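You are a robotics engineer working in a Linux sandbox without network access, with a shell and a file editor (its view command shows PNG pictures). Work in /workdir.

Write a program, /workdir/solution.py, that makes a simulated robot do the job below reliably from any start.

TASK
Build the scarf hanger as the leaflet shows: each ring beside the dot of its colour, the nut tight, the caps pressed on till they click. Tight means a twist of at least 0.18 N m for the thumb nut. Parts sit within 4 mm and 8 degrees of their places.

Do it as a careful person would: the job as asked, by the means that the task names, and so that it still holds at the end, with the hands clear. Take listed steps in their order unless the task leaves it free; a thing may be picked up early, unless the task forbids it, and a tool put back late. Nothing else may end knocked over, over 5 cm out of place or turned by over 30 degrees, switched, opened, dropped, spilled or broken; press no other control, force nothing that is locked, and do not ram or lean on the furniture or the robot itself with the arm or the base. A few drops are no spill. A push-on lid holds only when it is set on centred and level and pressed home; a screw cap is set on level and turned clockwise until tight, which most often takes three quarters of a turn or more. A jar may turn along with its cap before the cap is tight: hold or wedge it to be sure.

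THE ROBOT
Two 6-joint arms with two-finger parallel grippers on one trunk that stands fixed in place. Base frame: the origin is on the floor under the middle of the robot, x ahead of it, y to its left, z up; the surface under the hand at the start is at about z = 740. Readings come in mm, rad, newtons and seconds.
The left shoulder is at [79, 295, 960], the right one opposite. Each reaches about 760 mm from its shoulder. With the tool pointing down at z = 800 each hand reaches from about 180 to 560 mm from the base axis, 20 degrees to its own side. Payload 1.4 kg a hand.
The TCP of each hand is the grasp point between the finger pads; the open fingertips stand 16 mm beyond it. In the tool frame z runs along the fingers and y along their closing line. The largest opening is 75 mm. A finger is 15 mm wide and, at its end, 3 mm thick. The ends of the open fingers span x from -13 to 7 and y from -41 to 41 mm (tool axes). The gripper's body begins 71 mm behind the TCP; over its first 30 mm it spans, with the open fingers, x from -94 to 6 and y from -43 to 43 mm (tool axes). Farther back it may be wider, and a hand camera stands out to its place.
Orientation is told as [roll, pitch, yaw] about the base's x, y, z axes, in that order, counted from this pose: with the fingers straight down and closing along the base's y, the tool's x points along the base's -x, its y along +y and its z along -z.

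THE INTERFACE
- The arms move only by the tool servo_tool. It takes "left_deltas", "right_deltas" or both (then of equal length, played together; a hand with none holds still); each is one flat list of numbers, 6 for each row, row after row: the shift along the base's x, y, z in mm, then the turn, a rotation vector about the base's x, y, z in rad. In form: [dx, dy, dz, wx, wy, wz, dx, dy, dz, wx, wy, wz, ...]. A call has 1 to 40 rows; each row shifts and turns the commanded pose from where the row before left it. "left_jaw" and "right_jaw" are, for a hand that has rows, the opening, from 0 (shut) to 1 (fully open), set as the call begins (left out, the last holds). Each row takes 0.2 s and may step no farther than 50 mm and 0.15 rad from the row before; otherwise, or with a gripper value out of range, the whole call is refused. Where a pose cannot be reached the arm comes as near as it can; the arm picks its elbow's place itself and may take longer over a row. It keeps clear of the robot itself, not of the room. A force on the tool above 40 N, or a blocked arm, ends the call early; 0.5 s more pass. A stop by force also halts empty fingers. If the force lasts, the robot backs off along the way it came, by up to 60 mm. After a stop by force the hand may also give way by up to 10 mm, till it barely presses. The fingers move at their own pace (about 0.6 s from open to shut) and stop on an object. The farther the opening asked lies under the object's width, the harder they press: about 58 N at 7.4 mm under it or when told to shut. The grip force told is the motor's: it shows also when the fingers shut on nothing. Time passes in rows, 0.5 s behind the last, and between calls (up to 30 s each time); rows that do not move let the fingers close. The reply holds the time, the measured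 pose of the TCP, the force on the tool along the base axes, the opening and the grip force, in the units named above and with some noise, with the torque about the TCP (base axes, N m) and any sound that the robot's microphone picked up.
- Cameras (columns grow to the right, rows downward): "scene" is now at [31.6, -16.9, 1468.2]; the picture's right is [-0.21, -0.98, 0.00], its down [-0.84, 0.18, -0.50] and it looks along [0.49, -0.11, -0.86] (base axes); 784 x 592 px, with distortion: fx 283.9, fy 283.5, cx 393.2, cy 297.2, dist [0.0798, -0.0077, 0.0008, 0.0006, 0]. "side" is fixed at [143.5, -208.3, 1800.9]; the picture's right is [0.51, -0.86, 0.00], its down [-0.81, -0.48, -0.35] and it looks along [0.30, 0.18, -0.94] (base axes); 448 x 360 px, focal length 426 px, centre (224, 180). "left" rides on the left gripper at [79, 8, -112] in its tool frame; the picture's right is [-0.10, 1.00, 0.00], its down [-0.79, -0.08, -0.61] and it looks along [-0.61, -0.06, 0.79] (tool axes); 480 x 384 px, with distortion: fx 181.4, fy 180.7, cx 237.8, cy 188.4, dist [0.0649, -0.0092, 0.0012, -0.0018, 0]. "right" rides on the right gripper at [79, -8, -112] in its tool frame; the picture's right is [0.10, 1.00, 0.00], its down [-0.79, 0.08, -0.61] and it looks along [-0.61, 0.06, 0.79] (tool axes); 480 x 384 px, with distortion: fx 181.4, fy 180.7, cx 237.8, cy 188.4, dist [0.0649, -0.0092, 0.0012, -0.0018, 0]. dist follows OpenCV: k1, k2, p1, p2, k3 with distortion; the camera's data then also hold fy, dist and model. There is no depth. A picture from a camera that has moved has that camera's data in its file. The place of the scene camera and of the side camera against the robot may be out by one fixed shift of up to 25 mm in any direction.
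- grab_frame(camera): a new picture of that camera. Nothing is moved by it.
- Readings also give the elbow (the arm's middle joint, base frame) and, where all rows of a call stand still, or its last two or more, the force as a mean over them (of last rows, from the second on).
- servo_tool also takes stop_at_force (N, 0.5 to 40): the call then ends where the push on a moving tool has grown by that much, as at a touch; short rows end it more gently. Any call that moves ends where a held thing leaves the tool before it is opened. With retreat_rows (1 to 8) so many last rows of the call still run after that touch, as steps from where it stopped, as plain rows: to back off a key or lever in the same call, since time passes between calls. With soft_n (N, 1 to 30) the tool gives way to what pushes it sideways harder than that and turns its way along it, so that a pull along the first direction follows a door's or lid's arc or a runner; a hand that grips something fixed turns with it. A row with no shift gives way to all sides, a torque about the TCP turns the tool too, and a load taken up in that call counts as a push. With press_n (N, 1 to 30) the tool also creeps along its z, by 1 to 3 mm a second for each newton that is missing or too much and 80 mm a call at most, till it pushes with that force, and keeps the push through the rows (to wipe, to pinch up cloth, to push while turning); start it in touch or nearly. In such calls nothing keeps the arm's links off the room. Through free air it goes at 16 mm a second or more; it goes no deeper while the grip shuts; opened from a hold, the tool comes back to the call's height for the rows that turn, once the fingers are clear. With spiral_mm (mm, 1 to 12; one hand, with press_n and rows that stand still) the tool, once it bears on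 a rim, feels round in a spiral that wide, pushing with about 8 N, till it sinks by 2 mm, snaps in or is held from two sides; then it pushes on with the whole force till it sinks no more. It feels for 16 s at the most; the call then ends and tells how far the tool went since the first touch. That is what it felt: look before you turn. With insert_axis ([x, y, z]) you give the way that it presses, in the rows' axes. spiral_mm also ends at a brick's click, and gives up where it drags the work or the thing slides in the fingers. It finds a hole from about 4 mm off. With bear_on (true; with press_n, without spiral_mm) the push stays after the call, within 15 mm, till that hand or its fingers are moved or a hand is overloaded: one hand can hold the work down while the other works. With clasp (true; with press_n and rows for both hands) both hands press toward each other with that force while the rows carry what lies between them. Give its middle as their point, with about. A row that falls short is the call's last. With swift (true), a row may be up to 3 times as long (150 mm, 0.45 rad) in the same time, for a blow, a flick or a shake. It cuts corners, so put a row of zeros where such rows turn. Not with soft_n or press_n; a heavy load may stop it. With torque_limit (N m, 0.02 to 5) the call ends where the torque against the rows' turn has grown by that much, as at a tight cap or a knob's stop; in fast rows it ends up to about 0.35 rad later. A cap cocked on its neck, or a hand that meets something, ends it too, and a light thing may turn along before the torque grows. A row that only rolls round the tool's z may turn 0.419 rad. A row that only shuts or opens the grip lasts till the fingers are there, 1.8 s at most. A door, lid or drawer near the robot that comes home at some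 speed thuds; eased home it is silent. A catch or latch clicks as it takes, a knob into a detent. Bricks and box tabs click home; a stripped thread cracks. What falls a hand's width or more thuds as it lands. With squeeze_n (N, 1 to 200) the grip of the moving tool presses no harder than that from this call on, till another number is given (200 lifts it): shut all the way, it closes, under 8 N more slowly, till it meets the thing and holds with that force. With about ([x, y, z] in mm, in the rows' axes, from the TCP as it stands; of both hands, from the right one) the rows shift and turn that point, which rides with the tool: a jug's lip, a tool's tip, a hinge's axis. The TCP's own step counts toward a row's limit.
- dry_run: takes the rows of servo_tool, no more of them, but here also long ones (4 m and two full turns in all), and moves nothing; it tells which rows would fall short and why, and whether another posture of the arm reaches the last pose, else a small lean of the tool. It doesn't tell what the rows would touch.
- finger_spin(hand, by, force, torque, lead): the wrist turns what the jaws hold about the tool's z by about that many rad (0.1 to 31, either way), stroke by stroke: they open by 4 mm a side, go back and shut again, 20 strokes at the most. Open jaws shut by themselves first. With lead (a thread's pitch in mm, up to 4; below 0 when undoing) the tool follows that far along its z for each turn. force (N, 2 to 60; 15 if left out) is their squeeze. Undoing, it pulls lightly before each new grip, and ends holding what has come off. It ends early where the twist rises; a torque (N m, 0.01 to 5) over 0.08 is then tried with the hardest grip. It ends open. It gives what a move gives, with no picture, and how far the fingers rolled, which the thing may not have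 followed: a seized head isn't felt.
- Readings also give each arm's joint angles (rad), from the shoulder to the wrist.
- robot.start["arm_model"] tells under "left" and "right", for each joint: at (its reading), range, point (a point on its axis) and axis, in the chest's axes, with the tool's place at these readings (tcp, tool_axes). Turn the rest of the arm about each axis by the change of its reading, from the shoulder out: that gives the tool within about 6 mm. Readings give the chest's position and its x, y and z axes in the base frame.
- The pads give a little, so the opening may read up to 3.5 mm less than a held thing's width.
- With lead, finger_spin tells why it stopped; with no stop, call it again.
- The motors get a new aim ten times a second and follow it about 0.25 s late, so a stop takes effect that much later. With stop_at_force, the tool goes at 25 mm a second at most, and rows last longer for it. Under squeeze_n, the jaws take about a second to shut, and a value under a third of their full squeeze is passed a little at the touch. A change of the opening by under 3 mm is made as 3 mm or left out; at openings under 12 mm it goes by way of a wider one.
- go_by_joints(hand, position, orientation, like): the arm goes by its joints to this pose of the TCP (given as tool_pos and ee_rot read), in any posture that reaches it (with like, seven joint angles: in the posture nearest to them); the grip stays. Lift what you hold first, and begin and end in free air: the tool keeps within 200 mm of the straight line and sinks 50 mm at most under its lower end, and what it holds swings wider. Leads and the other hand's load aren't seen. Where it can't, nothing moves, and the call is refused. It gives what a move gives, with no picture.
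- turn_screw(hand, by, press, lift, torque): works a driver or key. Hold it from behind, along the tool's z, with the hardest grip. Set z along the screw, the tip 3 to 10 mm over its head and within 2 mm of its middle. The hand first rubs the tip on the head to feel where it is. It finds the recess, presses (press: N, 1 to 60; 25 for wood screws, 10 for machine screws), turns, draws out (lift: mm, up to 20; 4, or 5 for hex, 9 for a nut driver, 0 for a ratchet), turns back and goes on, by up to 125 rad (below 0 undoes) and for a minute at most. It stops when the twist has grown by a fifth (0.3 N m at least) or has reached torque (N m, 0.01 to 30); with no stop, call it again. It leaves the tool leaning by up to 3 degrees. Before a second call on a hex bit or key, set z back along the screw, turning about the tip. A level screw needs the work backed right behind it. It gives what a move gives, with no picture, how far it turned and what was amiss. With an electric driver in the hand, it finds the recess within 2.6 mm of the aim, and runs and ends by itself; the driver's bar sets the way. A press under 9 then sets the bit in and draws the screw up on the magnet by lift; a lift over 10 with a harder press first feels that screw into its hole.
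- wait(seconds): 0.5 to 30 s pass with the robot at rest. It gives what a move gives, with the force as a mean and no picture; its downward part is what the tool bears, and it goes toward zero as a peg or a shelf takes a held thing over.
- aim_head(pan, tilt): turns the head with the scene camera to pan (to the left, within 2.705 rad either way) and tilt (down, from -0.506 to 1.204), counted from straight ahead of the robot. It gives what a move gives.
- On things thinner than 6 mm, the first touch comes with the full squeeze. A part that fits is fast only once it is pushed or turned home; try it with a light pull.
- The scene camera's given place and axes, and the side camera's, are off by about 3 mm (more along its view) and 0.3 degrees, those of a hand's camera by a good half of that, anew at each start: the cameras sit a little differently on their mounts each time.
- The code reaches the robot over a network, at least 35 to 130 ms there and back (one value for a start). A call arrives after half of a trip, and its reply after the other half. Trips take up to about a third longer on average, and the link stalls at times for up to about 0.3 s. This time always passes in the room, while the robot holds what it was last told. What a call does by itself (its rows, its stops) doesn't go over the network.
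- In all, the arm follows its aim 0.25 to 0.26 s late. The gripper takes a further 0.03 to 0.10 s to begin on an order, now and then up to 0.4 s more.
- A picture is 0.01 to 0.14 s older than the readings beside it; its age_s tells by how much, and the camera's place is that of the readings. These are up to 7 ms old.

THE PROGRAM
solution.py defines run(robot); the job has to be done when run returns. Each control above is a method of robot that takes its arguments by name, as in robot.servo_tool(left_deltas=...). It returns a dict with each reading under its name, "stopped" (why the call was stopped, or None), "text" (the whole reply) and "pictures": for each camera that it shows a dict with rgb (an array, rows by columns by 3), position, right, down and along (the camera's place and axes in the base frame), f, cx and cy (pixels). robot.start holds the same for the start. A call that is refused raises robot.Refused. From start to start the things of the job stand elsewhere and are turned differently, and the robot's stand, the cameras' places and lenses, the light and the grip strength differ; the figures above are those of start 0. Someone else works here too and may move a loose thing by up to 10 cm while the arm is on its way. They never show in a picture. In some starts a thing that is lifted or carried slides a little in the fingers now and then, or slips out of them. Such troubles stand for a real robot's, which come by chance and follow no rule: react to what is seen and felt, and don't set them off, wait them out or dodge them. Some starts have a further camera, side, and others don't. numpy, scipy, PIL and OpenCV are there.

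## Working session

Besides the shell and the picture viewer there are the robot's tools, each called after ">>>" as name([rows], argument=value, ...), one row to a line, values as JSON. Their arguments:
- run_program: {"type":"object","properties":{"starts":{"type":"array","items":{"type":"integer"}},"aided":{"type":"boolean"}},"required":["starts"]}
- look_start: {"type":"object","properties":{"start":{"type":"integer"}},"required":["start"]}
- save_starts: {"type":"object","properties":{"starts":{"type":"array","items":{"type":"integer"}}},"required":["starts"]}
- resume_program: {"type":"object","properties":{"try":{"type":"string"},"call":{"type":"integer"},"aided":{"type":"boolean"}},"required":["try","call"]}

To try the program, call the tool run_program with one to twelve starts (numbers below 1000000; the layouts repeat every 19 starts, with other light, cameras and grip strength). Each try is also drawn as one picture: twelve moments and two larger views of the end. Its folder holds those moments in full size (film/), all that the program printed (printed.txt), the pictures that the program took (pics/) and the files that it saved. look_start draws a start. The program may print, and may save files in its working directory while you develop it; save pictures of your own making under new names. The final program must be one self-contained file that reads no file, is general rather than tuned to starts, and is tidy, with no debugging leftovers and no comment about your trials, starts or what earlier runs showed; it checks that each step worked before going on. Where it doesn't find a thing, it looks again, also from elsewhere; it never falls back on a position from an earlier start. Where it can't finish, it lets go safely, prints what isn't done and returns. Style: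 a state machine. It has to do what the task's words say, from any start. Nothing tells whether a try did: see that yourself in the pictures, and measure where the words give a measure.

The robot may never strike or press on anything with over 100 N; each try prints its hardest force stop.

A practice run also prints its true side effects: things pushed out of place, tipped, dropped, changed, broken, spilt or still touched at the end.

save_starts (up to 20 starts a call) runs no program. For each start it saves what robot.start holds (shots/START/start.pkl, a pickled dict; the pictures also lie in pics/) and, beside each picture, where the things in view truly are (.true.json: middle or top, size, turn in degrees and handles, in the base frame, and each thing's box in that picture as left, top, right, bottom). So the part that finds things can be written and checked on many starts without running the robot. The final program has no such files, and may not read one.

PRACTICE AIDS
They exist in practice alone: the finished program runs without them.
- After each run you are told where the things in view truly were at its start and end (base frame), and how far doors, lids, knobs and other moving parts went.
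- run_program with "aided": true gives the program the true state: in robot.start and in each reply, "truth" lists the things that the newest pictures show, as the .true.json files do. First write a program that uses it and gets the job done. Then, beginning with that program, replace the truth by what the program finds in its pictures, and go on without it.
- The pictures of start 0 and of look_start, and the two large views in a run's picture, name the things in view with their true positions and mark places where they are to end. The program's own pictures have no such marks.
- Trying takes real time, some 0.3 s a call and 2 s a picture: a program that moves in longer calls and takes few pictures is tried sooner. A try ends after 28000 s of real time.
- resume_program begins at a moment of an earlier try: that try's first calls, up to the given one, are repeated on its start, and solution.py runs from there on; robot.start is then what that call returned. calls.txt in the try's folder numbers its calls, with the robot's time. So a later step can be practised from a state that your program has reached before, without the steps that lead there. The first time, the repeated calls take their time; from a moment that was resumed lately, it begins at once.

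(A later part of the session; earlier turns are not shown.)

```bash
cd /workdir; cat src/h_job.py
```

```text
# ---------------------------------------------------------------- the job

PARKED = {"left": np.array([215.0, 520.0, 220.0, 0.6, 0.0]), "right": np.array([215.0, -520.0, 220.0, -0.6, 0.0])}
HEAD_AIMS = ((0.0, 0.95), (-0.15, 0.85), (0.15, 1.05))
SNUG_TWIST, FINAL_TWIST = 0.12, 0.36
PATIENCE, MOST_STEPS = 10, 300


class Hold:
    """A part in a hand. Its grip is its pose in the tool's frame."""

    def __init__(self, grasp, lying, view):
        self.arm, self.kind, self.width = grasp.arm, grasp.kind, grasp.arm.width
        self.pivot = flat(*grasp.spot[:2], 0, 0)
        self.outline = self.kind.outline - np.r_[grasp.spot[:2], np.zeros(9)]
        self.grip = inv(self.arm.tool) @ lying
        self.grip[1, 3] -= (self.grip @ self.pivot)[1, 3]
        self.grip = self.first_grip = self.fitted(view, [2.0, 0.4, 0.2, 0.003, 0.003, 0.09])

    @property
    def pose(self):
        return self.arm.tool @ self.grip

    @property
    def lost(self):
        return self.arm.width < self.width / 2

    def load(self):
        rim = self.kind.rim[::4, :2]
        return carry(self.grip, np.c_[rim, np.zeros(len(rim))])

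    def fitted(self, view, spread):
        """The grip that a view shows. The spread is along the pads, across them and upward."""
        spread = np.array(spread) * [1, 1, 1, 1, 1, 0.01 if self.kind.is_round else 1]
        frame = flat(0, 0, self.arm.stance[3], 0)
        problem = view.within(frame), self.outline, inv(frame) @ self.pose @ self.pivot, spread
        unmoved, moved = Fit(*problem, (1.5, 1.5, 1.5)), best_fit(*problem)
        fit = moved if moved.score > unmoved.score + 3 else unmoved
        note("grip", fit, problem[0], gap(fit.pose, problem[2])[:3], self.arm.width)
        return inv(self.arm.tool) @ frame @ fit.pose @ inv(self.pivot) if fit.share > 0.25 else self.grip

    def follow(self, view):
        """Keeps up with the part as it settles in the fingers. A picture cannot tell whether it slid along
        them or down, so one that has slid has to be taken anew."""
        first = self.first_grip @ self.pivot
        if self.kind.is_round:
            step = gap(self.fitted(view, [2.5, 0.3, 0.1, 0.003, 0.01, 1]), self.grip)
            self.grip = nudged(self.grip, step * (0.5 if norm(step[:3]) < 1.2 else 1))
        else:
            self.grip = nudged(first, 0.5 * gap(self.grip @ self.pivot, first)) @ inv(self.pivot)
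            self.grip = self.fitted(view, [2.0, 0.25, 0.5, 0.012, 0.035, 0.02])
        slid = gap(self.grip @ self.pivot, first)
        note("slid", slid[:3], np.degrees(slid[3:]))
        if self.lost or norm(slid[:3]) > (1.4 if self.kind.is_round else 2.5) or norm(slid[3:]) > 0.14:
            raise Trouble(f"the {self.kind.name} has slid in the fingers")


class State(enum.Enum):
    EXPLORE = "find the bar, the table and the leaflet"
    CALIBRATE = "learn where an arm truly is"
    SURVEY = "find the bar and the loose parts again"
    PLAN = "choose the next step"
    SEARCH = "look for a missing part with the hands' cameras"
    SLIDE = "slide the bar to where there is room"
    PICK = "take a part"
    LAY = "set the part down on the table"
    MOUNT = "put the part on its pin"
    INSPECT = "see that the part sits in its seat"
    TIGHTEN = "turn the nut tight"
    PRESS = "press a cap home"
    RECOVER = "let go safely after a trouble"
    FINISH = "clear the hands and tell what is not done"
    END = "stop"


class Builder:
    """The state machine. Each state has a method of its name, which gives the next state."""

    def __init__(self, robot):
        self.robot, self.state = robot, State.EXPLORE
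        self.arms = left, right = [Arm(robot, hand) for hand in HANDS]
        left.peer, right.peer = right, left
        self.bench = self.hop = self.hold = self.site = None
        self.scene_drop, self.setbacks, self.carries, self.relocating = 0.0, 0, 0, False

    def run(self):
        for step in itertools.count():
            if self.state is State.END:
                break
            if step == MOST_STEPS:
                self.setbacks, self.state = PATIENCE + 1, State.RECOVER
            checkpoint(self)
            try:
                self.state = getattr(self, self.state.name.lower())()
            except Exception as trouble:  # A refused call or an unforeseen error needs a safe way out as well.
                note("EXC", "" if isinstance(trouble, Trouble) else traceback.format_exc())
                print(f"Trying to {self.state.value}: {trouble}.")
                self.setbacks += 1
                self.state = State.RECOVER if self.setbacks <= PATIENCE + 3 else State.FINISH

    @property
    def seat(self):
        """The first seat whose part is not yet fast."""
        return next((seat for seat in self.bench.seats if not seat.done), None)

    @property
    def attempt(self):
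        """How often the present step has gone wrong, or led nowhere."""
        return self.setbacks + self.carries // 4

    # -------- moving and looking

    def travel(self, arm, goal, width=None, load=NO_LOAD, slack=0):
        for attempt, slack in enumerate((slack, TIGHT, TIGHT, TIGHT)):
            obstacles = self.bench.obstacles(slack=slack)
            stances = self.bench.route(arm, obstacles, goal, arm.width if width is None else width, load)
            if stances is not None:
                arm.move(tool_at(stances), width=width, rest=2)
                if effort(arm.stance, goal) < 35:
                    return
            if attempt in (1, 2):
                refuge = self.bench.refuge(arm, load)
                arm.move(tool_at([at_height(arm.stance, refuge[2]), refuge]), pace=0.25)
        raise Trouble(f"the {arm.hand} hand has no free way")

    def park(self):
        for arm in self.arms:
            if effort(arm.stance, PARKED[arm.hand]) > 50:
                self.travel(arm, PARKED[arm.hand])

    def scene(self):
        view = View(self.robot.grab_frame(camera="scene")["pictures"]["scene"])
        view.pose[2, 3] -= self.scene_drop
        return view

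    def look(self, arm):
        return self.bench.prepared(arm.look())

    def sight_bar(self, view):
        """The bar's pose as a hand's view shows it."""
        fit = self.bench.fit_bar(view, [(self.hold.kind, self.hold.pose)] if self.hold else [])
        if fit.share < 0.5:
            raise Trouble("the bar is not where it was")
        self.bench.bar = levelled(fit.pose)
        return fit.pose

    # -------- finding out

    def explore(self):
        for arm in self.arms:
            arm.move(tool_at(between(arm.stance, PARKED[arm.hand], 8)), width=WIDE_OPEN)
        pan, tilt = HEAD_AIMS[self.setbacks % len(HEAD_AIMS)]
        self.robot.aim_head(pan=pan, tilt=tilt)
        view = self.scene()
        x, y = np.meshgrid(np.arange(380, 560, 6), np.arange(-350, 350, 6))
        view.balance(np.c_[x.ravel(), y.ravel(), np.full(x.size, TABLE)])
        bar = find_bar(view, (200, -400), (760, 400)).pose
        colours = read_dots(view, bar)
        if colours is None:
            raise Trouble("the dots are not in sight")
        spread = np.array([20, 20, 20, 0.003, 0.003, 0.02])
        bar = Fit(view, dotted_bar(colours), bar, spread, (3, 2, 1.5, 1.5, 1.5)).pose
        self.scene_drop += bar[2, 3] - TABLE
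        view.pose[2, 3] -= bar[2, 3] - TABLE
        bar = levelled(bar)
        low, high = find_table(view, bar)
        leaflet = find_leaflet(view, (low[0] + 150, bar[1, 3] - 250), (high[0] - 60, bar[1, 3] + 250))
        if leaflet is None:
            raise Trouble("the leaflet is not in sight")
        self.bench = Bench(bar, colours, low, high, leaflet)
        note("bench", bar[:2, 3], np.degrees(yaw_of(bar)), low, high, leaflet[:2, 3], colours)
        return State.SURVEY

    def calibrate(self):
        bench, arm = self.bench, next(arm for arm in self.arms if not arm.calibration.done)
        arm.calibration = calibration = Calibration(arm.hand, arm.calibration.mount)
        for stance in calibration_stances(bench, arm, self.setbacks):
            known = len(calibration.sightings)
            self.travel(arm, stance, slack=WIDE if known < 2 else 0)
            view = self.look(arm)
            spread = np.array([20, 20, 8, 0.05, 0.05, 0.06]) / (1 + known / 2)
            fit = seek_bar(view, bench.bar_outline, bench.bar, spread)
            note("bar", arm.hand, fit, view)
            if fit.count > 90 and fit.share > 0.55:
                calibration.add(arm.reading, view, fit, bench.bar)
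        self.park()
        fit = bench.fit_bar(bench.prepared(self.scene()))
        if len(calibration.sightings) < 5 or fit.share < 0.5 or bar_apart(fit.pose, bench.bar) > 3:
            raise Trouble("the bar has not stayed in sight and in place")
        calibration.done = True
        return State.PLAN

    def survey(self):
        self.park()
        if self.attempt > PATIENCE:
            return State.FINISH
        bench, view = self.bench, self.bench.prepared(self.scene())
        fit = bench.fit_bar(view)
        if fit.share < 0.5:
            fit = find_bar(view, bench.low - 40, bench.high)
        bench.bar = grounded(fit.pose, view.pose[:3, 3])
        check_rings(bench, view)
        find_parts(bench, view)
        note("survey", view, fit, [part.kind.name[:2] for part in bench.parts])
        return State.PLAN

    def search(self):
        bench, kind = self.bench, self.seat.kind
        marks = bench.bare[::5]
        view = bench.prepared(self.scene())
        worth = np.where(view.shows(view.project(marks)), 1.0, 5.0)
        views = [outlooks(bench, arm, (*bench.low - 100, 60, -2.2, 0), (*bench.high, 130, 2.2, 0.7), marks, ROOMY,
                          self.setbacks) for arm in self.arms]
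        for _ in range(10):
            arm, (stances, shown) = max(zip(self.arms, views), key=lambda pair: (pair[1][1] @ worth).max())
            best = np.argmax(shown @ worth)
            worth[shown[best]] *= 0.1
            if effort(arm.peer.stance, PARKED[arm.peer.hand]) > 50:
                self.park()
            self.travel(arm, stances[best], width=WIDE_OPEN)
            view = self.look(arm)
            found = sightings(view, table_view(bench, view, view.pose[:2, 3] - 260, view.pose[:2, 3] + 260), kind, 1)
            note("search", view, stances[best], len(found))
            if found:
                bench.parts += found
                self.park()
                return State.PLAN
        raise Trouble(f"the {kind.name} is nowhere to be seen")

    def plan(self):
        bench, seat = self.bench, self.seat
        if not all(arm.calibration.done for arm in self.arms):
            return State.CALIBRATE
        if seat is None:
            return State.FINISH
        if seat.filled and not seat.checked:
            return State.INSPECT
        if seat.filled and seat.kind is CAP:
            return State.PRESS
        if seat.filled and np.isfinite(plan_tightening(self.arms, bench.bar, bench.obstacles(BAR)).cost):
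            return State.TIGHTEN
        if self.site is None or not self.relocating and bar_apart(self.site, bench.bar) > 15:
            self.site = choose_site(bench, self.arms)
            self.relocating = self.site is not bench.bar
        staying = not self.relocating
        zone = bench.reserved(bench.bar if staying else self.site)
        wanted = [part for part in bench.parts if part.kind is seat.kind]
        in_way = [part for part in bench.parts if lies_in(zone, part) and not (staying and part in wanted)]
        if in_way and (seat.filled or not staying or not seat.kind.is_round):
            self.hop = plan_fetch(bench, self.arms, in_way, zone, None, self.attempt)
        elif not staying:
            return State.SLIDE
        elif seat.filled:
            self.site = None
            raise Trouble("the nut is out of reach")
        elif not wanted:
            return State.SEARCH
        else:
            self.hop = plan_fetch(bench, self.arms, wanted, zone, seat, self.attempt)
        note("HOP", (hop := self.hop).part.kind.name, hop.grasp.arm.hand, hop.grasp.spot, np.degrees(hop.grasp.pitch), hop.part.pose[:2, 3], hop.goal[:2, 3], bool(hop.seat), hop.cost)
        return State.PICK

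    # -------- handling

    def reach_over(self, grasp, lying):
        """Brings the open hand over a thing and looks at it."""
        self.travel(grasp.arm, grasp.stance(lying, LOOK_HEIGHT), width=opening(grasp.width))
        return self.look(grasp.arm)

    def lower(self, grasp, lying, seen_floor=TABLE):
        """Brings the open fingers down beside a thing. Tells how high the table is there."""
        arm, level = grasp.arm, np.clip(seen_floor - TABLE, -8, 4) / 2
        arm.approach(tool_at(grasp.stance(lying, level)), (16, 9, 3))
        floor = arm.touch_down(3 + GRIP_HEIGHT)
        height = arm.stance[2]
        if height > level + 5.5:
            raise Trouble(f"a finger has landed on something beside the {grasp.kind.name}")
        arm.rise_to(floor + GRIP_HEIGHT)
        note("low", gap(arm.tool, tool_at(grasp.stance(lying)))[:2], arm.tool[2, 3] - floor, height)
        return TABLE + height

    def grip(self, grasp):
        grasp.arm.servo(width=0, rest=4)
        note("shut", grasp.arm.stance[2], grasp.arm.width)
        if not -4.5 < grasp.arm.width - grasp.width < 3:
            raise Trouble(f"the fingers did not close on the {grasp.kind.name}")

    def release(self, arm):
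        arm.servo(width=arm.width + 14, rest=3, squeeze_n=200)
        self.hold = None
        arm.withdraw(32)

    def slide(self):
        bench = self.bench
        grasp = sliding_grasp(bench, self.arms, self.site, bench.obstacles(BAR))
        if grasp is None:
            self.site = None
            raise Trouble("no hand can take the bar")
        arm = grasp.arm
        self.sight_bar(self.reach_over(grasp, bench.bar))
        self.lower(grasp, bench.bar)
        self.grip(grasp)
        for _ in range(3):
            self.sight_bar(self.look(arm))
            note("slide", gap(self.site, bench.bar))
            if bar_apart(self.site, bench.bar) < 5:
                break
            grip = inv(bench.bar) @ arm.calibration.true_tool(arm.command)
            if arm.servo(arm.calibration.reading_for(slide(bench.bar, self.site) @ grip), pace=0.2, rest=2):
                raise Trouble("the bar does not slide")
            bench.bar = self.site
        self.relocating = False
        self.release(arm)
        return State.SURVEY

    def pick(self):
        grasp, part = self.hop.grasp, self.hop.part
        arm, planned = grasp.arm, grasp.stance(part.pose)
        view = self.reach_over(grasp, part.pose)
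        fit = sight_part(self.bench, view, part)
        if fit is None:
            self.bench.parts.remove(part)
            raise Trouble(f"the {part.kind.name} is not where it was")
        note("pick", part.kind.name, fit, view, gap(fit.pose, part.pose)[:3])
        part.pose = levelled(fit.pose)
        stance = grasp.stance(part.pose)
        room = min(0.03, joint_room(arm.calibration.joints_for(tool_at(planned))) - 0.01)
        free = self.bench.fixed[TIGHT].allow(arm, stance[None], opening(grasp.width), room=room)[0]
        if effort(stance, planned) > (35 if free else 2):
            self.carries += 1
            self.park()
            return State.PLAN
        floor = self.lower(grasp, part.pose, fit.pose[2, 3])
        self.grip(grasp)
        middle = flat(*part.kind.middle[:2], 0, 0)
        lying = grounded(fit.pose @ middle, view.pose[:3, 3], floor) @ inv(middle)
        self.bench.parts.remove(part)
        self.hold = Hold(grasp, lying, self.look(arm))
        arm.rise(30)
        return State.MOUNT if self.hop.seat else State.LAY

    def carry_to(self, lift):
        hold = self.hold
        if not hold.lost:
            self.travel(hold.arm, self.hop.end_grasp.stance(self.hop.goal, lift), load=hold.load())
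        if hold.lost:
            raise Trouble(f"the {hold.kind.name} has slipped out of the fingers")

    def set_down(self, anywhere):
        hold, arm = self.hold, self.hold.arm
        arm.touch_down(hold.pose[2, 3] - TABLE - 2)
        if hold.pose[2, 3] > TABLE + 9 and not anywhere:
            raise Trouble(f"something lies under the {hold.kind.name}")
        arm.rise_to(arm.tool[2, 3] + 0.7)
        self.bench.parts.append(Part(hold.kind, levelled(hold.pose)))
        self.release(arm)

    def lay(self):
        self.carry_to(26)
        self.set_down(anywhere=self.hop.goal is self.hop.part.pose)
        self.carries += 1
        return State.SURVEY

    # -------- mounting

    def sight_seat(self):
        """Where the held part has to go, by a new picture of it and of the bar."""
        hold, view = self.hold, self.look(self.hold.arm)
        hold.follow(view)
        bar = self.sight_bar(view)
        x, y, z = (bar @ self.seat.pose)[:3, 3]
        goal = flat(x, y, yaw_of(hold.pose if hold.kind.is_round else bar), z)
        note("sight", gap(hold.pose, goal)[:3], np.degrees(gap(hold.pose, goal)[3:]))
        return goal

    def hover(self, aim):
        """Brings the held part's hole just over its pin, aiming off by so much. Tells where its seat is."""
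        hold, arm = self.hold, self.hold.arm
        for stage in range(7):
            goal = self.sight_seat()
            miss = gap(goal, hold.pose)[:3] + (*aim, self.seat.lift + 2.5)
            if norm(miss[:2]) < 0.4 + 0.12 * stage and miss[2] > -2 or stage == 6:
                return goal
            if miss[2] > 1.2:
                arm.rise_to(arm.tool[2, 3] + miss[2] + 1)
            else:
                arm.shift(np.r_[0.7 * miss[:2], min(miss[2], 0) * 0.7, 0, 0, 0], pace=0.1)

    def comes_free(self, height):
        """Lifts the held part off its pin. Where the bar comes along, sets both down again."""
        arm = self.hold.arm
        before = (self.sight_bar(self.look(arm)) @ self.seat.pose)[2, 3]
        arm.rise_to(arm.tool[2, 3] + height)
        lifted = (self.sight_bar(self.look(arm)) @ self.seat.pose)[2, 3] - before
        note("lifted", lifted)
        if lifted > 2.5:
            arm.touch_down(lifted - 1)
        return lifted <= 2.5

    def thread(self):
        """Puts the held part's hole over its pin. Where it lands on the pin's tip, it is worked about there;
        if that does not help, the next go aims off against the miss."""
        hold, arm, seat, aim = self.hold, self.hold.arm, self.seat, np.zeros(2)

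        def depth():
            return goal[2, 3] + seat.lift - hold.pose[2, 3]

        above = raised(self.sight_seat() @ inv(hold.grip), seat.lift + 7)
        if joint_room(arm.calibration.joints_for(above)) < 0.05:
            raise Trouble(f"as it lies in the fingers, the {hold.kind.name} does not reach its pin")
        arm.move([above])
        for _ in range(6):
            goal = self.hover(aim)
            arm.rise(depth() - 6.5, pace=0.06, rest=2)
            goal = self.sight_seat()
            miss = gap(goal, hold.pose)[:2]
            note("SUNK", _, depth(), -miss, arm.push, aim)
            if depth() < 3 and norm(miss) < 6:
                if hold.kind.is_round:
                    arm.turn_about(hold.pose[:3, 3], [0.2, -0.2, 0], rest=2)
                else:
                    arm.rub(0.7 * miss, 2.4)
                goal = self.sight_seat()
                note("RUBBED", depth(), gap(hold.pose, goal)[:2], arm.push)
            if 2.5 < depth() < seat.sure_depth:
                arm.rise(depth() - seat.sure_depth - 2.5, pace=0.06, rest=2)
                goal = self.sight_seat()
            note("DEPTH", depth(), gap(hold.pose, goal)[:2], arm.push)
            if depth() > seat.sure_depth and norm(gap(hold.pose, goal)[:2]) < 3.2:
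                return goal
            if not self.comes_free(max(depth(), 0) + 4):
                return goal
            aim = np.clip(aim + 0.7 * miss, -2.5, 2.5)
        raise Trouble(f"the {hold.kind.name} does not go on its pin")

    def mount(self):
        hold, arm, seat = self.hold, self.hold.arm, self.seat
        self.carry_to(seat.lift + 12)
        clicks = arm.clicks
        goal = self.thread()
        if seat.kind is CAP:
            seat.done = arm.clicks > clicks or arm.press_home()
        elif seat.kind is not NUT:
            arm.touch_down(hold.pose[2, 3] - goal[2, 3])
            note("DOWN", gap(hold.pose, goal), arm.push)
            if hold.pose[2, 3] - goal[2, 3] > 2:
                arm.turn_about(goal[:3, 3], [0.1, -0.1, 0], rest=2)
                arm.touch_down(0)
                note("DOWN2", gap(hold.pose, goal), arm.push)
            if hold.pose[2, 3] - goal[2, 3] > seat.lift - seat.sure_depth:
                raise Trouble(f"the {seat.kind.name} does not go down its pin")
        arm.rise_to(arm.tool[2, 3] + 0.7)
        self.release(arm)
        seat.filled = True
        return self.succeeded() if seat.done else State.INSPECT

    def succeeded(self):
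        self.setbacks = self.carries = 0
        return State.SURVEY

    def seat_fit(self, view):
        """The fit of the newest part in its seat, and how far off it sits."""
        seat, bar = self.seat, self.sight_bar(view)
        fit = best_fit(view, seat.kind.outline, bar @ seat.pose, np.array([0.7, 0.7, 3, 0.04, 0.04, 0.04]))
        note("SEATED", seat.kind.name, fit, view, gap(inv(bar) @ fit.pose, seat.pose))
        return fit, gap(inv(bar) @ fit.pose, seat.pose)

    def inspect(self):
        seat, grasp = self.seat, self.hop.end_grasp
        stance = grasp.stance(self.bench.bar @ seat.pose, LOOK_HEIGHT)
        if effort(grasp.arm.stance, stance) > 40:
            self.travel(grasp.arm, stance)
        fit, off = self.seat_fit(self.look(grasp.arm))
        loose = seat.kind in (NUT, CAP)
        if (fit.share < 0.4 or norm(off[:2]) > 3 or off[2] > (seat.lift if loose else 2.7)
                or abs(off[5]) > 0.1 and not seat.kind.is_round):
            seat.filled = False
            if not seat.kind.is_round:
                self.bench.parts.append(Part(seat.kind, levelled(fit.pose)))
            raise Trouble(f"the {seat.kind.name} does not sit in its seat")
        seat.checked, seat.done = True, not loose
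        return State.SURVEY if loose else self.succeeded()

    def press(self):
        bench, seat = self.bench, self.seat
        costs = [handling_costs(arm, CAP, (bench.bar @ seat.pose)[None], bench.obstacles())[0] for arm in self.arms]
        grasp = easiest(self.arms, CAP, costs)
        if grasp is None:
            raise Trouble("the cap is out of reach")
        arm = grasp.arm
        self.travel(arm, grasp.stance(bench.bar @ seat.pose, LOOK_HEIGHT), width=0)
        self.sight_bar(self.look(arm))
        arm.approach(tool_at(grasp.stance(bench.bar @ seat.pose, CAP.height)), (12, 7, 3))
        clicked, firm = arm.press_home(), arm.push > 0.8 * FIRM_PUSH
        height = arm.stance[2]
        arm.withdraw(32)
        if not (clicked or firm and abs(height - BAR_TOP - CAP.height) < 3):
            raise Trouble("the cap does not click")
        seat.done = True
        return self.succeeded()

    def take_nut(self, plan, squeeze):
        """Shuts the fingers, which stand round the nut, on its middle and clear of the disc."""
        arm = plan.arm
        for height in NUT_GRIP_HEIGHT + np.array([0, 1.5, 3]):
            x, y, z = (self.sight_bar(self.look(arm)) @ flat(0, STUD_Y, 0, height))[:3, 3]
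            miss = gap(tool_at((x, y, z - TABLE, plan.high, 0)), arm.tool)[:3]
            if norm(miss) > 14:
                break
            if norm(miss) > 1.2:
                arm.shift([*(0.9 * miss), 0, 0, 0], pace=0.1)
            arm.servo(width=0, rest=6, squeeze_n=squeeze)
            note("take", miss, np.array([x, y, z - TABLE]) - arm.stance[:3], arm.width)
            if 22 < arm.width < 30:
                return
            arm.servo(width=NUT_OPENING, rest=3, squeeze_n=200)
        raise Trouble("the fingers did not close on the nut")

    def stroke(self, plan, nut, idle, snug):
        """Takes the nut and turns it, in one sweep while it runs free and by small steps once it is snug.
        Tells how hard it came to turn."""
        arm = plan.arm

        def commands(first, last):
            stances = [(*nut[:2], nut[2] - TABLE, yaw, 0) for yaw in sweep(first, last)]
            return arm.calibration.reading_for(tool_at(stances))

        arm.servo(commands(arm.stance[3], plan.high), rest=2, pace=1.0 if idle else 0.2)
        self.take_nut(plan, 200 if snug else 15)
        twist = 0.0
        if snug:
            for yaw in np.arange(plan.high, plan.low + 0.07, -0.07)[:14]:
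                arm.servo(commands(yaw, yaw - 0.07), rest=3)
                twist = arm.twist - np.median(idle or [0.05])
                note("twist", arm.stance, twist, arm.peer.stance)
                if twist > FINAL_TWIST:
                    break
        elif arm.servo(commands(plan.high, plan.low), rest=2, torque_limit=SNUG_TWIST):
            twist = SNUG_TWIST
        else:
            idle.append(arm.twist)
        note("stroke", arm.stance, arm.twist, twist, arm.peer.stance)
        arm.servo(width=NUT_OPENING, rest=3, squeeze_n=200)
        return twist

    def tighten(self):
        bench, seat = self.bench, self.seat
        plan = plan_tightening(self.arms, bench.bar, bench.obstacles(BAR))
        arm, helper, idle, twist = plan.arm, plan.arm.peer, [], 0.0
        self.travel(arm, np.r_[plan.stud[:2], 55, plan.high, 0], width=NUT_OPENING)
        self.sight_bar(self.look(arm))
        if norm(carry(bench.bar, [[0, STUD_Y, 0]])[0] - plan.stud) > 10:
            raise Trouble("the bar has moved")
        self.travel(helper, plan.steadying.stance(bench.bar, LOOK_HEIGHT), width=opening(plan.steadying.width))
        self.lower(plan.steadying, bench.bar)
        helper.servo(width=plan.steadying.width + 9, rest=3)
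        nut = (self.sight_bar(self.look(arm)) @ flat(0, STUD_Y, 0, NUT_GRIP_HEIGHT))[:3, 3]
        arm.move(tool_at([(*nut[:2], NUT_GRIP_HEIGHT + 16, plan.high, 0)]))
        for _ in range(8 + int(50 / (plan.high - plan.low))):
            twist = self.stroke(plan, nut, idle, twist >= SNUG_TWIST)
            if twist > FINAL_TWIST:
                break
        arm.withdraw(32)
        self.release(helper)
        if twist <= FINAL_TWIST or self.seat_fit(self.look(arm))[1][2] > 4.5:
            self.setbacks += 2
            raise Trouble("the nut does not come down tight")
        seat.done, self.site = True, None
        return self.succeeded()

    # -------- troubles and the end

    def clear_hands(self):
        """Opens and lifts any hand that is down among the things."""
        self.hold = None
        for arm in self.arms:
            if arm.stance[2] < 28:
                self.release(arm)

    def recover(self):
        if self.bench is None:
            return State.EXPLORE
        hold, hop = self.hold, self.hop
        if hold and not hold.lost:
            seat, hop.seat = hop.seat, None
            if seat and hold.kind is NUT and norm(gap(hold.pose, self.bench.bar @ seat.pose)[:3]) < seat.lift + 4:
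                if not self.comes_free(8):
                    seat.filled = True
                    self.release(hold.arm)
                    return State.INSPECT
            hold.arm.withdraw(max(TABLE + 45 - hold.pose[2, 3], 0))
            hop.goal, hop.end_grasp = hop.part.pose, hop.grasp
            return State.LAY
        self.clear_hands()
        return State.SURVEY

    def finish(self):
            if self.hold:
                self.set_down(anywhere=True)
            if self.bench:
                self.clear_hands()
                self.park()
        seats = self.bench.seats if self.bench else seats_in_order(COLOURS)
        missing = [seat.kind.name for seat in seats if not seat.done]
        print("Not done: " + ", ".join(missing) + "." if missing else "The hanger is built.")
        return State.END
```

```bash
cd /workdir; cat src/e_bench.py src/d_arm.py
```

```text
# ---------------------------------------------------------------- the bench

TIGHT, ROOMY, WIDE = -8, 8, 34
NO_LOAD = np.zeros((0, 3))
CRUISE_HEIGHT = 48.0


class Obstacles:
    """The heights above the table that the hands and what they hold must stay over."""
    LOW, STEP = np.array([-200.0, -1100.0]), 2.0

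    def __init__(self, heights=None):
        self.heights = np.zeros((650, 1100), np.float32) if heights is None else heights.copy()

    def add(self, corners, height, margin):
        corners = (corners[:, None, :2] + disc_points((0, 0), margin + 1, 8)).reshape(-1, 2)
        cells = np.round((corners - self.LOW) / self.STEP).astype(np.int32)[:, ::-1]
        mask = cv2.fillConvexPoly(np.zeros(self.heights.shape, np.uint8), cv2.convexHull(cells), 1)
        np.maximum(self.heights, height, out=self.heights, where=mask > 0)

    def add_thing(self, kind, T, margin=2.5):
        for piece in kind.pieces:
            self.add(carry(T, np.c_[piece, np.zeros(len(piece))]), T[2, 3] - TABLE + kind.height + 1.5, margin)

    def clear(self, points):
        """Whether all points of each set are in free air."""
        cells = np.round((points[..., :2] - self.LOW) / self.STEP).astype(int)
        heights = self.heights[cells[..., 0].clip(0, 649), cells[..., 1].clip(0, 1099)]
        return (points[..., 2] - TABLE >= heights).all(-1)

    def allow(self, arm, stances, width, load=NO_LOAD, room=0.0):
        """Which stances the arm can take without touching anything; load is in the tool's frame."""
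        tools = tool_at(stances)
        joints = arm.calibration.joints_for(tools)
        allowed = (joint_room(joints) > room) & (np.abs(stances[..., 3]) < 3.05)
        joints, hand = joints[allowed], np.vstack([*fingers(width), PALM])
        bare_tools, ends = forward(arm.hand, joints)
        ends = ends + (tools[allowed] - bare_tools)[:, None, :3, 3]
        wrists = pose(turn(2, joints[:, 0]) @ turn(1, joints[:, 1:4].sum(1)), ends[:, 3])
        forearms = (ends[:, 1:2] + 2 * ends[:, 2:3]) / 3 + [[0, -45, 0], [0, 45, 0], [0, 0, -45]]
        points = np.concatenate([carry(tools[allowed], np.vstack([hand, load])), carry(wrists, WRIST), forearms], 1)
        allowed[allowed] = self.clear(points) & (body_room(arm.hand, carry(bare_tools, hand)) > min(100 * room, 9))
        return allowed


def between(a, b, count):
    return a[..., None, :] + (b - a)[..., None, :] * np.linspace(0, 1, count + 1)[1:, None]


def slide(start, goal, count=12):
    """Poses on the straight way from one pose to another."""
    return nudged(start, np.linspace(0, 1, count)[:, None] * gap(goal, start))


def bar_apart(A, B):
    """About how far the ends of the bar lie apart in two poses."""
    return norm(gap(A, B) * [1, 1, 0, 0, 0, 200], axis=-1)


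def effort(a, b):
    return norm((b - a) * [1, 1, 1, 150, 200], axis=-1)


def around(stance, count, chance):
    """Stances near one, and no lower."""
    steps = chance.normal(size=(count, 5)) * (45, 45, 20, 0.25, 0.12)
    steps[:, 2] = np.abs(steps[:, 2])
    return stance + steps


class Part:
    """A part that lies loose."""

    def __init__(self, kind, pose):
        self.kind, self.pose = kind, pose

    @property
    def place(self):
        return carry(self.pose, [self.kind.middle])[0, :2]


class Seat:
    """Where a part belongs, in the bar's frame; how high over that it meets the tip of its pin; and how
    far below that tip it is surely on the pin."""

    def __init__(self, kind, x, y, z, lift):
        self.kind, self.pose, self.lift = kind, flat(x, y, 0, z), lift
        self.sure_depth = 3.0 if kind in (NUT, CAP) else 0.4 * lift
        self.filled = self.checked = self.done = False


def seats_in_order(colours):
    return ([Seat(HOOK, 0, STUD_Y, 0, STUD_TOP - TAB_FOOT), Seat(DISC, 0, STUD_Y, BAR_TOP, STUD_TOP - BAR_TOP),
             Seat(NUT, 0, STUD_Y, BAR_TOP + DISC_TOP, STUD_TOP - BAR_TOP - DISC_TOP)]
            + [Seat(RINGS[colour], x, PEG_Y, 0, PEG_TOP - TAB_FOOT) for x, colour in zip(PEG_XS, colours)]
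            + [Seat(CAP, x, PEG_Y, BAR_TOP, PEG_TOP - BAR_TOP) for x in PEG_XS])


class Bench:
    """Where everything stands, in the frame that the scene camera gives."""

    def __init__(self, bar, colours, low, high, leaflet):
        self.bar, self.low, self.high, self.leaflet = bar, low, high, leaflet
        self.bar_outline, self.seats, self.parts = dotted_bar(colours), seats_in_order(colours), []
        self.fixed = {slack: self.furniture(16 + slack) for slack in (TIGHT, 0, ROOMY, WIDE)}
        x, y = np.meshgrid(np.arange(low[0], high[0], 7), np.arange(low[1], high[1], 7))
        self.bare = np.stack([x.ravel(), y.ravel(), np.full(x.size, TABLE)], -1)

    def furniture(self, margin):
        fixed = Obstacles()
        fixed.add(box_points(self.high[0], 1200, -1200, 1200), 2000, margin)
        fixed.add(box_points(0, 1200, self.high[1] + 110, 1200), 100, margin)
        fixed.add(box_points(0, 1200, -1200, self.low[1] - 150), 100, margin)
        for rise in np.linspace(0, LEAFLET_HEIGHT, 12):
            back = LEAFLET_HEIGHT * LEAFLET_LEAN + 4 if rise else LEAFLET_DEPTH
            slab = box_points(-LEAFLET_WIDTH / 2, LEAFLET_WIDTH / 2, rise * LEAFLET_LEAN, back)
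            fixed.add(carry(self.leaflet, np.c_[slab, np.zeros(4)]), rise + margin + 10, margin)
        return fixed

    def seated(self):
        return [(seat.kind, self.bar @ seat.pose) for seat in self.seats if seat.filled]

    def things(self, without=None):
        return self.seated() + [(part.kind, part.pose) for part in self.parts if part is not without]

    def reserved(self, site):
        """The room that the hanger needs on the table: at its site, and for the bar's way there."""
        zone = Obstacles()
        for seat in self.seats:
            if not seat.filled and not seat.kind.is_round:
                zone.add_thing(seat.kind, site @ seat.pose, 12)
        for x in () if self.seats[2].done else (-185, 185):
            zone.add(carry(site, np.c_[box_points(x - 10, x + 10, -52, 14), np.zeros(4)]), BAR_TOP, 6)
        for T in slide(self.bar, site) if site is not self.bar else []:
            for kind, seat in [(BAR, np.eye(4))] + [(seat.kind, seat.pose) for seat in self.seats if seat.filled]:
                zone.add_thing(kind, T @ seat, 12)
        return zone

    def obstacles(self, without=None, slack=0):
        """What is in the way, with so much slack beyond the usual margins."""
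        obstacles = Obstacles(self.fixed[slack].heights)
        if without is not BAR:
            obstacles.add_thing(BAR, self.bar, 1.0 + slack / 4)
            for x, y, top in [(x, PEG_Y, PEG_TOP) for x in PEG_XS] + [(0, STUD_Y, STUD_TOP)]:
                obstacles.add(carry(self.bar, [[x, y, 0]]), top + 1.5, 3)
        for kind, T in self.things(without):
            obstacles.add_thing(kind, T, 2.5 + slack / 4)
        return obstacles

    def fit_bar(self, view, held=()):
        """The bar's fit in a view, near its known pose and leaving out what parts cover."""
        hidden = view.hidden.copy()
        for kind, T in self.things() + list(held):
            hide_thing(view, kind, T, 2)
        fit = best_fit(view, self.bar_outline, self.bar, np.array([3, 3, 1.5, 0.005, 0.005, 0.015]), 2)
        if fit.share < 0.65:
            wider = seek_bar(view, self.bar_outline, self.bar, np.array([10, 10, 1, 0.003, 0.003, 0.06]))
            fit = max(fit, wider, key=lambda fit: fit.count)
        note("bar", fit, view)
        view.hidden = hidden
        return fit

    def hide_leaflet(self, view):
        for low, high in zip(np.linspace(-0.5, 0.5, 5), np.linspace(-0.25, 0.5, 4)):
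            x, y = np.meshgrid(np.linspace(low, high, 4) * LEAFLET_WIDTH, np.linspace(0, LEAFLET_HEIGHT, 8))
            view.hide(carry(self.leaflet @ LEAFLET_UPRIGHT, np.c_[x.ravel(), y.ravel(), np.zeros(x.size)]))

    def prepared(self, view):
        self.hide_leaflet(view)
        view.balance(self.bare)
        return view

    def overhang(self, points):
        """How far each set of points reaches beyond the table's edges."""
        return np.maximum(self.low - points[..., :2], points[..., :2] - self.high).max((-1, -2))

    def refuge(self, arm, load):
        """The nearest stance in which a hand has room to spare."""
        here = at_height(arm.stance, max(arm.stance[2], CRUISE_HEIGHT))
        stances = around(here, 3000, np.random.default_rng(0))
        stances = stances[self.obstacles(slack=ROOMY).allow(arm, stances, arm.width, load, room=0.1)]
        return stances[effort(stances, here).argmin()] if len(stances) else here

    def route(self, arm, obstacles, goal, width, load):
        """Stances that lead to the goal: up, across by way of up to two others, and down. A load stays
        over the table."""
        here = arm.stance
        ends = np.array([here, goal])
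        if effort(here, goal) > 40:
            lifted = at_height(ends, np.maximum(ends[:, 2], CRUISE_HEIGHT))
            ends = np.where(obstacles.allow(arm, lifted, width, load, room=-0.03)[:, None], lifted, ends)
        first, last = ends

        def passable(a, b):
            stances = between(*np.broadcast_arrays(a, b), int(effort(a, b).max() / 14) + 2)[..., :-1, :]
            free = obstacles.allow(arm, stances, width, load, room=-0.03)
            if len(load):
                free &= stances[..., 0] > min(self.low[0] + 15, first[0] - 1, last[0] - 1)
            return free.all(-1)

        def detour(height):
            low, high = ends.min(0) - (180, 80, 0, 0.4, 0.2), ends.max(0) + (20, 80, 0, 0.4, 0.2)
            high[0] = max(high[0], 380)
            chance = np.random.default_rng(int(abs(height)))
            wide = chance.uniform(low, high, (400, 5))
            wide[:, 2] = np.maximum(wide[:, 2], height)
            vias = np.vstack([some[obstacles.allow(arm, some, width, load, room=0.05)][:count] for some, count in
                              ((wide, 120), (around(first, 200, chance), 40), (around(last, 200, chance), 40))])
            if len(vias):
                pairs = itertools.product(vias[passable(first, vias)], vias[passable(vias, last)])
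                a, b = np.array(list(pairs)).reshape(-1, 2, 5).swapaxes(0, 1)
                for some in np.array_split(np.argsort(effort(first, a) + effort(a, b) + effort(b, last))[:400], 10):
                    for k in some[passable(a[some], b[some])] if len(some) else ():
                        return [a[k], b[k]]

        corners = [last] if passable(first[None], last)[0] else None
        for height in (last[2], last[2] + 40, last[2] + 120):
            corners = corners or detour(height)
        if corners:
            corners = [here, first, first, *corners, last, goal]
            return np.vstack([between(a, b, int(effort(a, b) / 20) + 1) for a, b in itertools.pairwise(corners)])


# ---------------------------------------------------------------- the arms

FIRM_PUSH = 30.0


class Calibration:
    """What lies between an arm's readings and its true pose: joint offsets, a shift of the base,
    sag under its own weight, and the seat of the camera on the hand."""
    SPREAD = np.r_[[0.012] * 3, [0.04] * 3, [20.0, 20.0, 8.0], [0.004, 0.004, 0.006], [2.0] * 3, [0.004] * 3]
    SAG = np.array([0.005, 0.002, 0.004])

    def __init__(self, hand, mount):
        self.hand, self.mount = hand, mount
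        self.values = np.zeros(len(self.SPREAD))
        self.sightings, self.done = [], False

    def true_tool(self, reading):
        joints = inverse(self.hand, reading)
        reached, ends = forward(self.hand, joints)
        out = norm(ends[..., :2] - ARM_BASE[self.hand][:2], axis=-1)
        levers = (out[..., 3:].mean(-1, keepdims=True) - out[..., :3]) / [300, 200, 50]
        joints = joints + self.values[:6]
        joints[..., 1:4] += (self.values[9:12] + self.SAG) * levers
        T = forward(self.hand, joints)[0]
        T[..., :3, 3] += self.values[6:9] + (reading - reached)[..., :3, 3]
        return T

    def reading_for(self, tool):
        reading = tool
        for _ in range(6):
            reading = nudged(reading, gap(tool, self.true_tool(reading)))
        return reading

    def joints_for(self, tools):
        """About the joint readings at which the tool truly has these poses."""
        return inverse(self.hand, tools - pose(np.zeros((3, 3)), self.values[6:9])) - self.values[:6]

    def camera(self):
        """The camera's pose in the tool's frame."""
        return self.mount @ nudged(np.eye(4), self.values[12:])

    def add(self, reading, view, fit, bar):
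        """Learns from a view of the bar, whose pose is known, and of the wide open fingers."""
        weak = np.diag([1e-4] * 3 + [1.0] * 3 + [Fit.SWELL ** -2])
        doubt = inv(fit.information + weak)[:6, :6] + np.diag([0.3] * 3 + [0.0015] * 3) ** 2
        tool = self.true_tool(reading)
        points = carry(tool, np.vstack([FINGER_EDGE, FINGER_EDGE * MIRROR]))
        normals = np.vstack([FINGER_EDGE_NORMALS, FINGER_EDGE_NORMALS * MIRROR]) @ tool[:3, :3].T
        reach = 2.5 if len(self.sightings) > 1 else 6
        _, offsets, strength, slopes = find_edges(view, points, normals, np.tile(DARKER, (len(points), 1)), reach)
        clear = strength > 0.1
        finger_slopes = slopes @ view.pose[:3, :3] * clear[:, None]
        finger_places = (finger_slopes * carry(inv(view.pose), points)).sum(1) + offsets * clear
        self.sightings.append((reading, inv(view.pose) @ fit.pose, bar, np.linalg.cholesky(inv(doubt)).T,
                               finger_slopes, finger_places))
        misses = self.solve()
        note("calib", misses, fit.count, fit.share)
        if misses.max() > 12:
            del self.sightings[misses.argmax()]
            self.values = np.zeros(len(self.SPREAD))
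            if self.sightings:
                self.solve()

    def solve(self):
        """Fits the values to all sightings, and tells how badly each agrees."""
        readings, seen, bars, weights, finger_slopes, finger_places = map(np.array, zip(*self.sightings))

        def bar_misses():
            return np.einsum("nij,nj->ni", weights, gap(self.true_tool(readings) @ self.camera() @ seen, bars))

        def misses(scaled):
            self.values = scaled * self.SPREAD
            edge = carry(inv(self.camera()), np.vstack([FINGER_EDGE, FINGER_EDGE * MIRROR]))
            finger_misses = ((finger_slopes * edge).sum(-1) - finger_places).ravel() / 0.5
            return np.r_[bar_misses().ravel(), finger_misses / (1 + finger_misses ** 2) ** 0.3, scaled]

        misses(least_squares(misses, self.values / self.SPREAD, max_nfev=30).x)
        return norm(bar_misses(), axis=1)


class Arm:
    """One arm, moved by true poses."""
    ROW, GRAIN = np.array([40.0, 0.14]), np.array([0.1] * 3 + [0.001] * 3)
    RUN_UP = np.array([0.012, 0, 0, 0, 0.014, 0.014])

    def __init__(self, robot, hand):
        self.robot, self.hand, self.peer, self.clicks = robot, hand, None, 0
        self.read(robot.start)
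        self.command = self.reading
        self.lens = View(robot.start["pictures"][hand])
        self.calibration = Calibration(hand, inv(self.reading) @ self.lens.pose)

    def read(self, reply):
        self.reply = reply
        turned = Rotation.from_euler("xyz", reply[self.hand + "_ee_rot"]).as_matrix()
        self.reading = pose(turned @ TOOL_DOWN, reply[self.hand + "_tool_pos"])
        self.width = reply[self.hand + "_grip_width"]
        self.clicks += bool(re.search("heard.*(click|snap)", reply["text"]))

    @property
    def tool(self):
        return self.calibration.true_tool(self.reading)

    @property
    def stance(self):
        return stance_of(self.tool)

    @property
    def push(self):
        """How hard the tool bears down."""
        return self.reply.get(self.hand + "_mean force", self.reply[self.hand + "_ft_force"])[2]

    @property
    def twist(self):
        """How hard the tool turns clockwise, seen from above."""
        return self.reply[self.hand + "_torque"][2]

    def servo(self, commands=(), rest=1, width=None, pace=1.0, **options):
        """Runs through the commanded poses and rests for some rows. Tells why it was stopped, if it was."""
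        rows = []
        for command in commands:
            step = gap(command, self.command)
            for left in range(int(np.max([norm(step[:3]), norm(step[3:])] / (pace * self.ROW))) + 1, 0, -1):
                rows.append(np.round(gap(command, self.command) / left / self.GRAIN) * self.GRAIN)
                self.command = nudged(self.command, rows[-1])
        rows += [np.zeros(6)] * rest
        if width is not None:
            options[self.hand + "_jaw"] = float(np.clip(width / WIDE_OPEN, 0, 1))
        for first in range(0, len(rows), 40):
            options[self.hand + "_deltas"] = np.ravel(rows[first:first + 40]).tolist()
            reply = self.robot.servo_tool(**options)
            self.read(reply)
            self.peer.read(reply)
            if reply["stopped"]:
                self.peer.command = self.peer.reading
            if reply["stopped"] or "out of reach" in reply["text"]:
                self.command = self.reading
                break
        return self.reply["stopped"]

    def move(self, tools, **options):
        """Goes through free air. The joints that gravity does not load have play, so they always arrive
        from the same side."""
        *way, goal = self.calibration.reading_for(np.array(tools))
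        run_up = forward(self.hand, inverse(self.hand, goal) + self.RUN_UP)[0]
        if self.servo(way + [run_up] * 3 + [goal], **options):
            raise Trouble(f"the {self.hand} arm was stopped: {self.reply['stopped']}")
        lag = gap(self.command, self.reading)
        note("  lag", lag[:3], np.degrees(lag[3:]))
        if norm(lag[:3]) > 8 or norm(lag[3:]) > 0.035:
            self.command = self.reading

    def shift(self, step, **options):
        """Moves on by a small true step from where the tool is."""
        goal = self.calibration.reading_for(nudged(self.tool, step))
        return self.servo([nudged(self.command, gap(goal, self.reading))], **options)

    def rise(self, height, pace=0.25, **options):
        return self.shift([0, 0, height, 0, 0, 0], pace=pace, **options)

    def approach(self, tool, heights):
        """Sinks toward a pose by stages, making up at each for what friction has held back."""
        self.move([raised(tool, heights[0])])
        for height in heights[1:]:
            self.shift(gap(raised(tool, height), self.tool) * [0.9, 0.9, 1, 0.5, 0.5, 0.5], pace=0.12)
        if norm(gap(tool, self.tool)[:2]) > 5:
            raise Trouble(f"the {self.hand} hand does not get to its place")

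    def touch_down(self, expected):
        """Sinks until something holds the tool up, about so far below. Tells the tool's height there."""
        self.rise(-expected - 3, pace=0.08, rest=2)
        for _ in range(7):
            before = self.tool[2, 3]
            self.rise(-2, rest=2)
            note("  touch", self.stance[2], self.push)
            if before - self.tool[2, 3] < 0.7:
                return self.tool[2, 3]
        raise Trouble(f"the {self.hand} hand met nothing below it")

    def press_home(self):
        """Bears down ever harder until there is a click. Tells whether there was one."""
        clicks = self.clicks
        for _ in range(14):
            stopped = self.rise(-5, pace=0.08, rest=2)
            note("  press", self.stance[2], self.push, self.reading[2, 3] - self.command[2, 3])
            if self.clicks > clicks or stopped or self.push > FIRM_PUSH:
                break
        return self.clicks > clicks

    def rise_to(self, z):
        """Comes up to a height from touching down, when the command lies some way below."""
        for _ in range(6):
            if z - self.tool[2, 3] < 0.6:
                break
            self.withdraw(max(z - self.tool[2, 3], 1.5))

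    def withdraw(self, height):
        """Rises so far, however hard it has been pressing."""
        self.rise(height + max(self.reading[2, 3] - self.command[2, 3] - 2, 0))

    def turn_about(self, place, angles, **options):
        """Turns the commanded pose to and fro about the vertical through a place."""
        axis, tool = flat(*place[:2]), self.calibration.true_tool(self.command)
        yaws = np.concatenate([sweep(first, last) for first, last in itertools.pairwise([0, *angles])])
        return self.servo(self.calibration.reading_for(axis @ flat(0, 0, yaws, 0) @ inv(axis) @ tool), **options)

    def rub(self, shift, radius):
        """Slides sideways by a shift, then round in a spiral of a radius and back, bearing down a little more."""
        spiral = np.linspace(0, radius, 29)[1:, None] * turn(2, np.linspace(0, 6 * np.pi, 28))[:, :2, 0]
        way = np.r_[np.linspace((0, 0), shift, 6)[1:], shift + spiral, np.linspace(shift + spiral[-1], shift, 4)[1:]]
        steps = np.c_[way, np.linspace(0, -1.5, len(way)), np.zeros((len(way), 3))]
        return self.servo(nudged(self.command, steps), rest=2)

    def masked(self, view, tool, width):
        """The view as if taken from a tool pose, with the hand itself hidden."""
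        view.pose = tool @ self.calibration.camera()
        view.hidden[:] = 0
        for finger in fingers(width):
            view.hide(carry(tool, finger + (0, 0, 2)), margin=3)
        view.hide(carry(tool, BODY), margin=8)
        return view

    def look(self):
        return self.masked(View(self.robot.grab_frame(camera=self.hand)["pictures"][self.hand]), self.tool, self.width)
```

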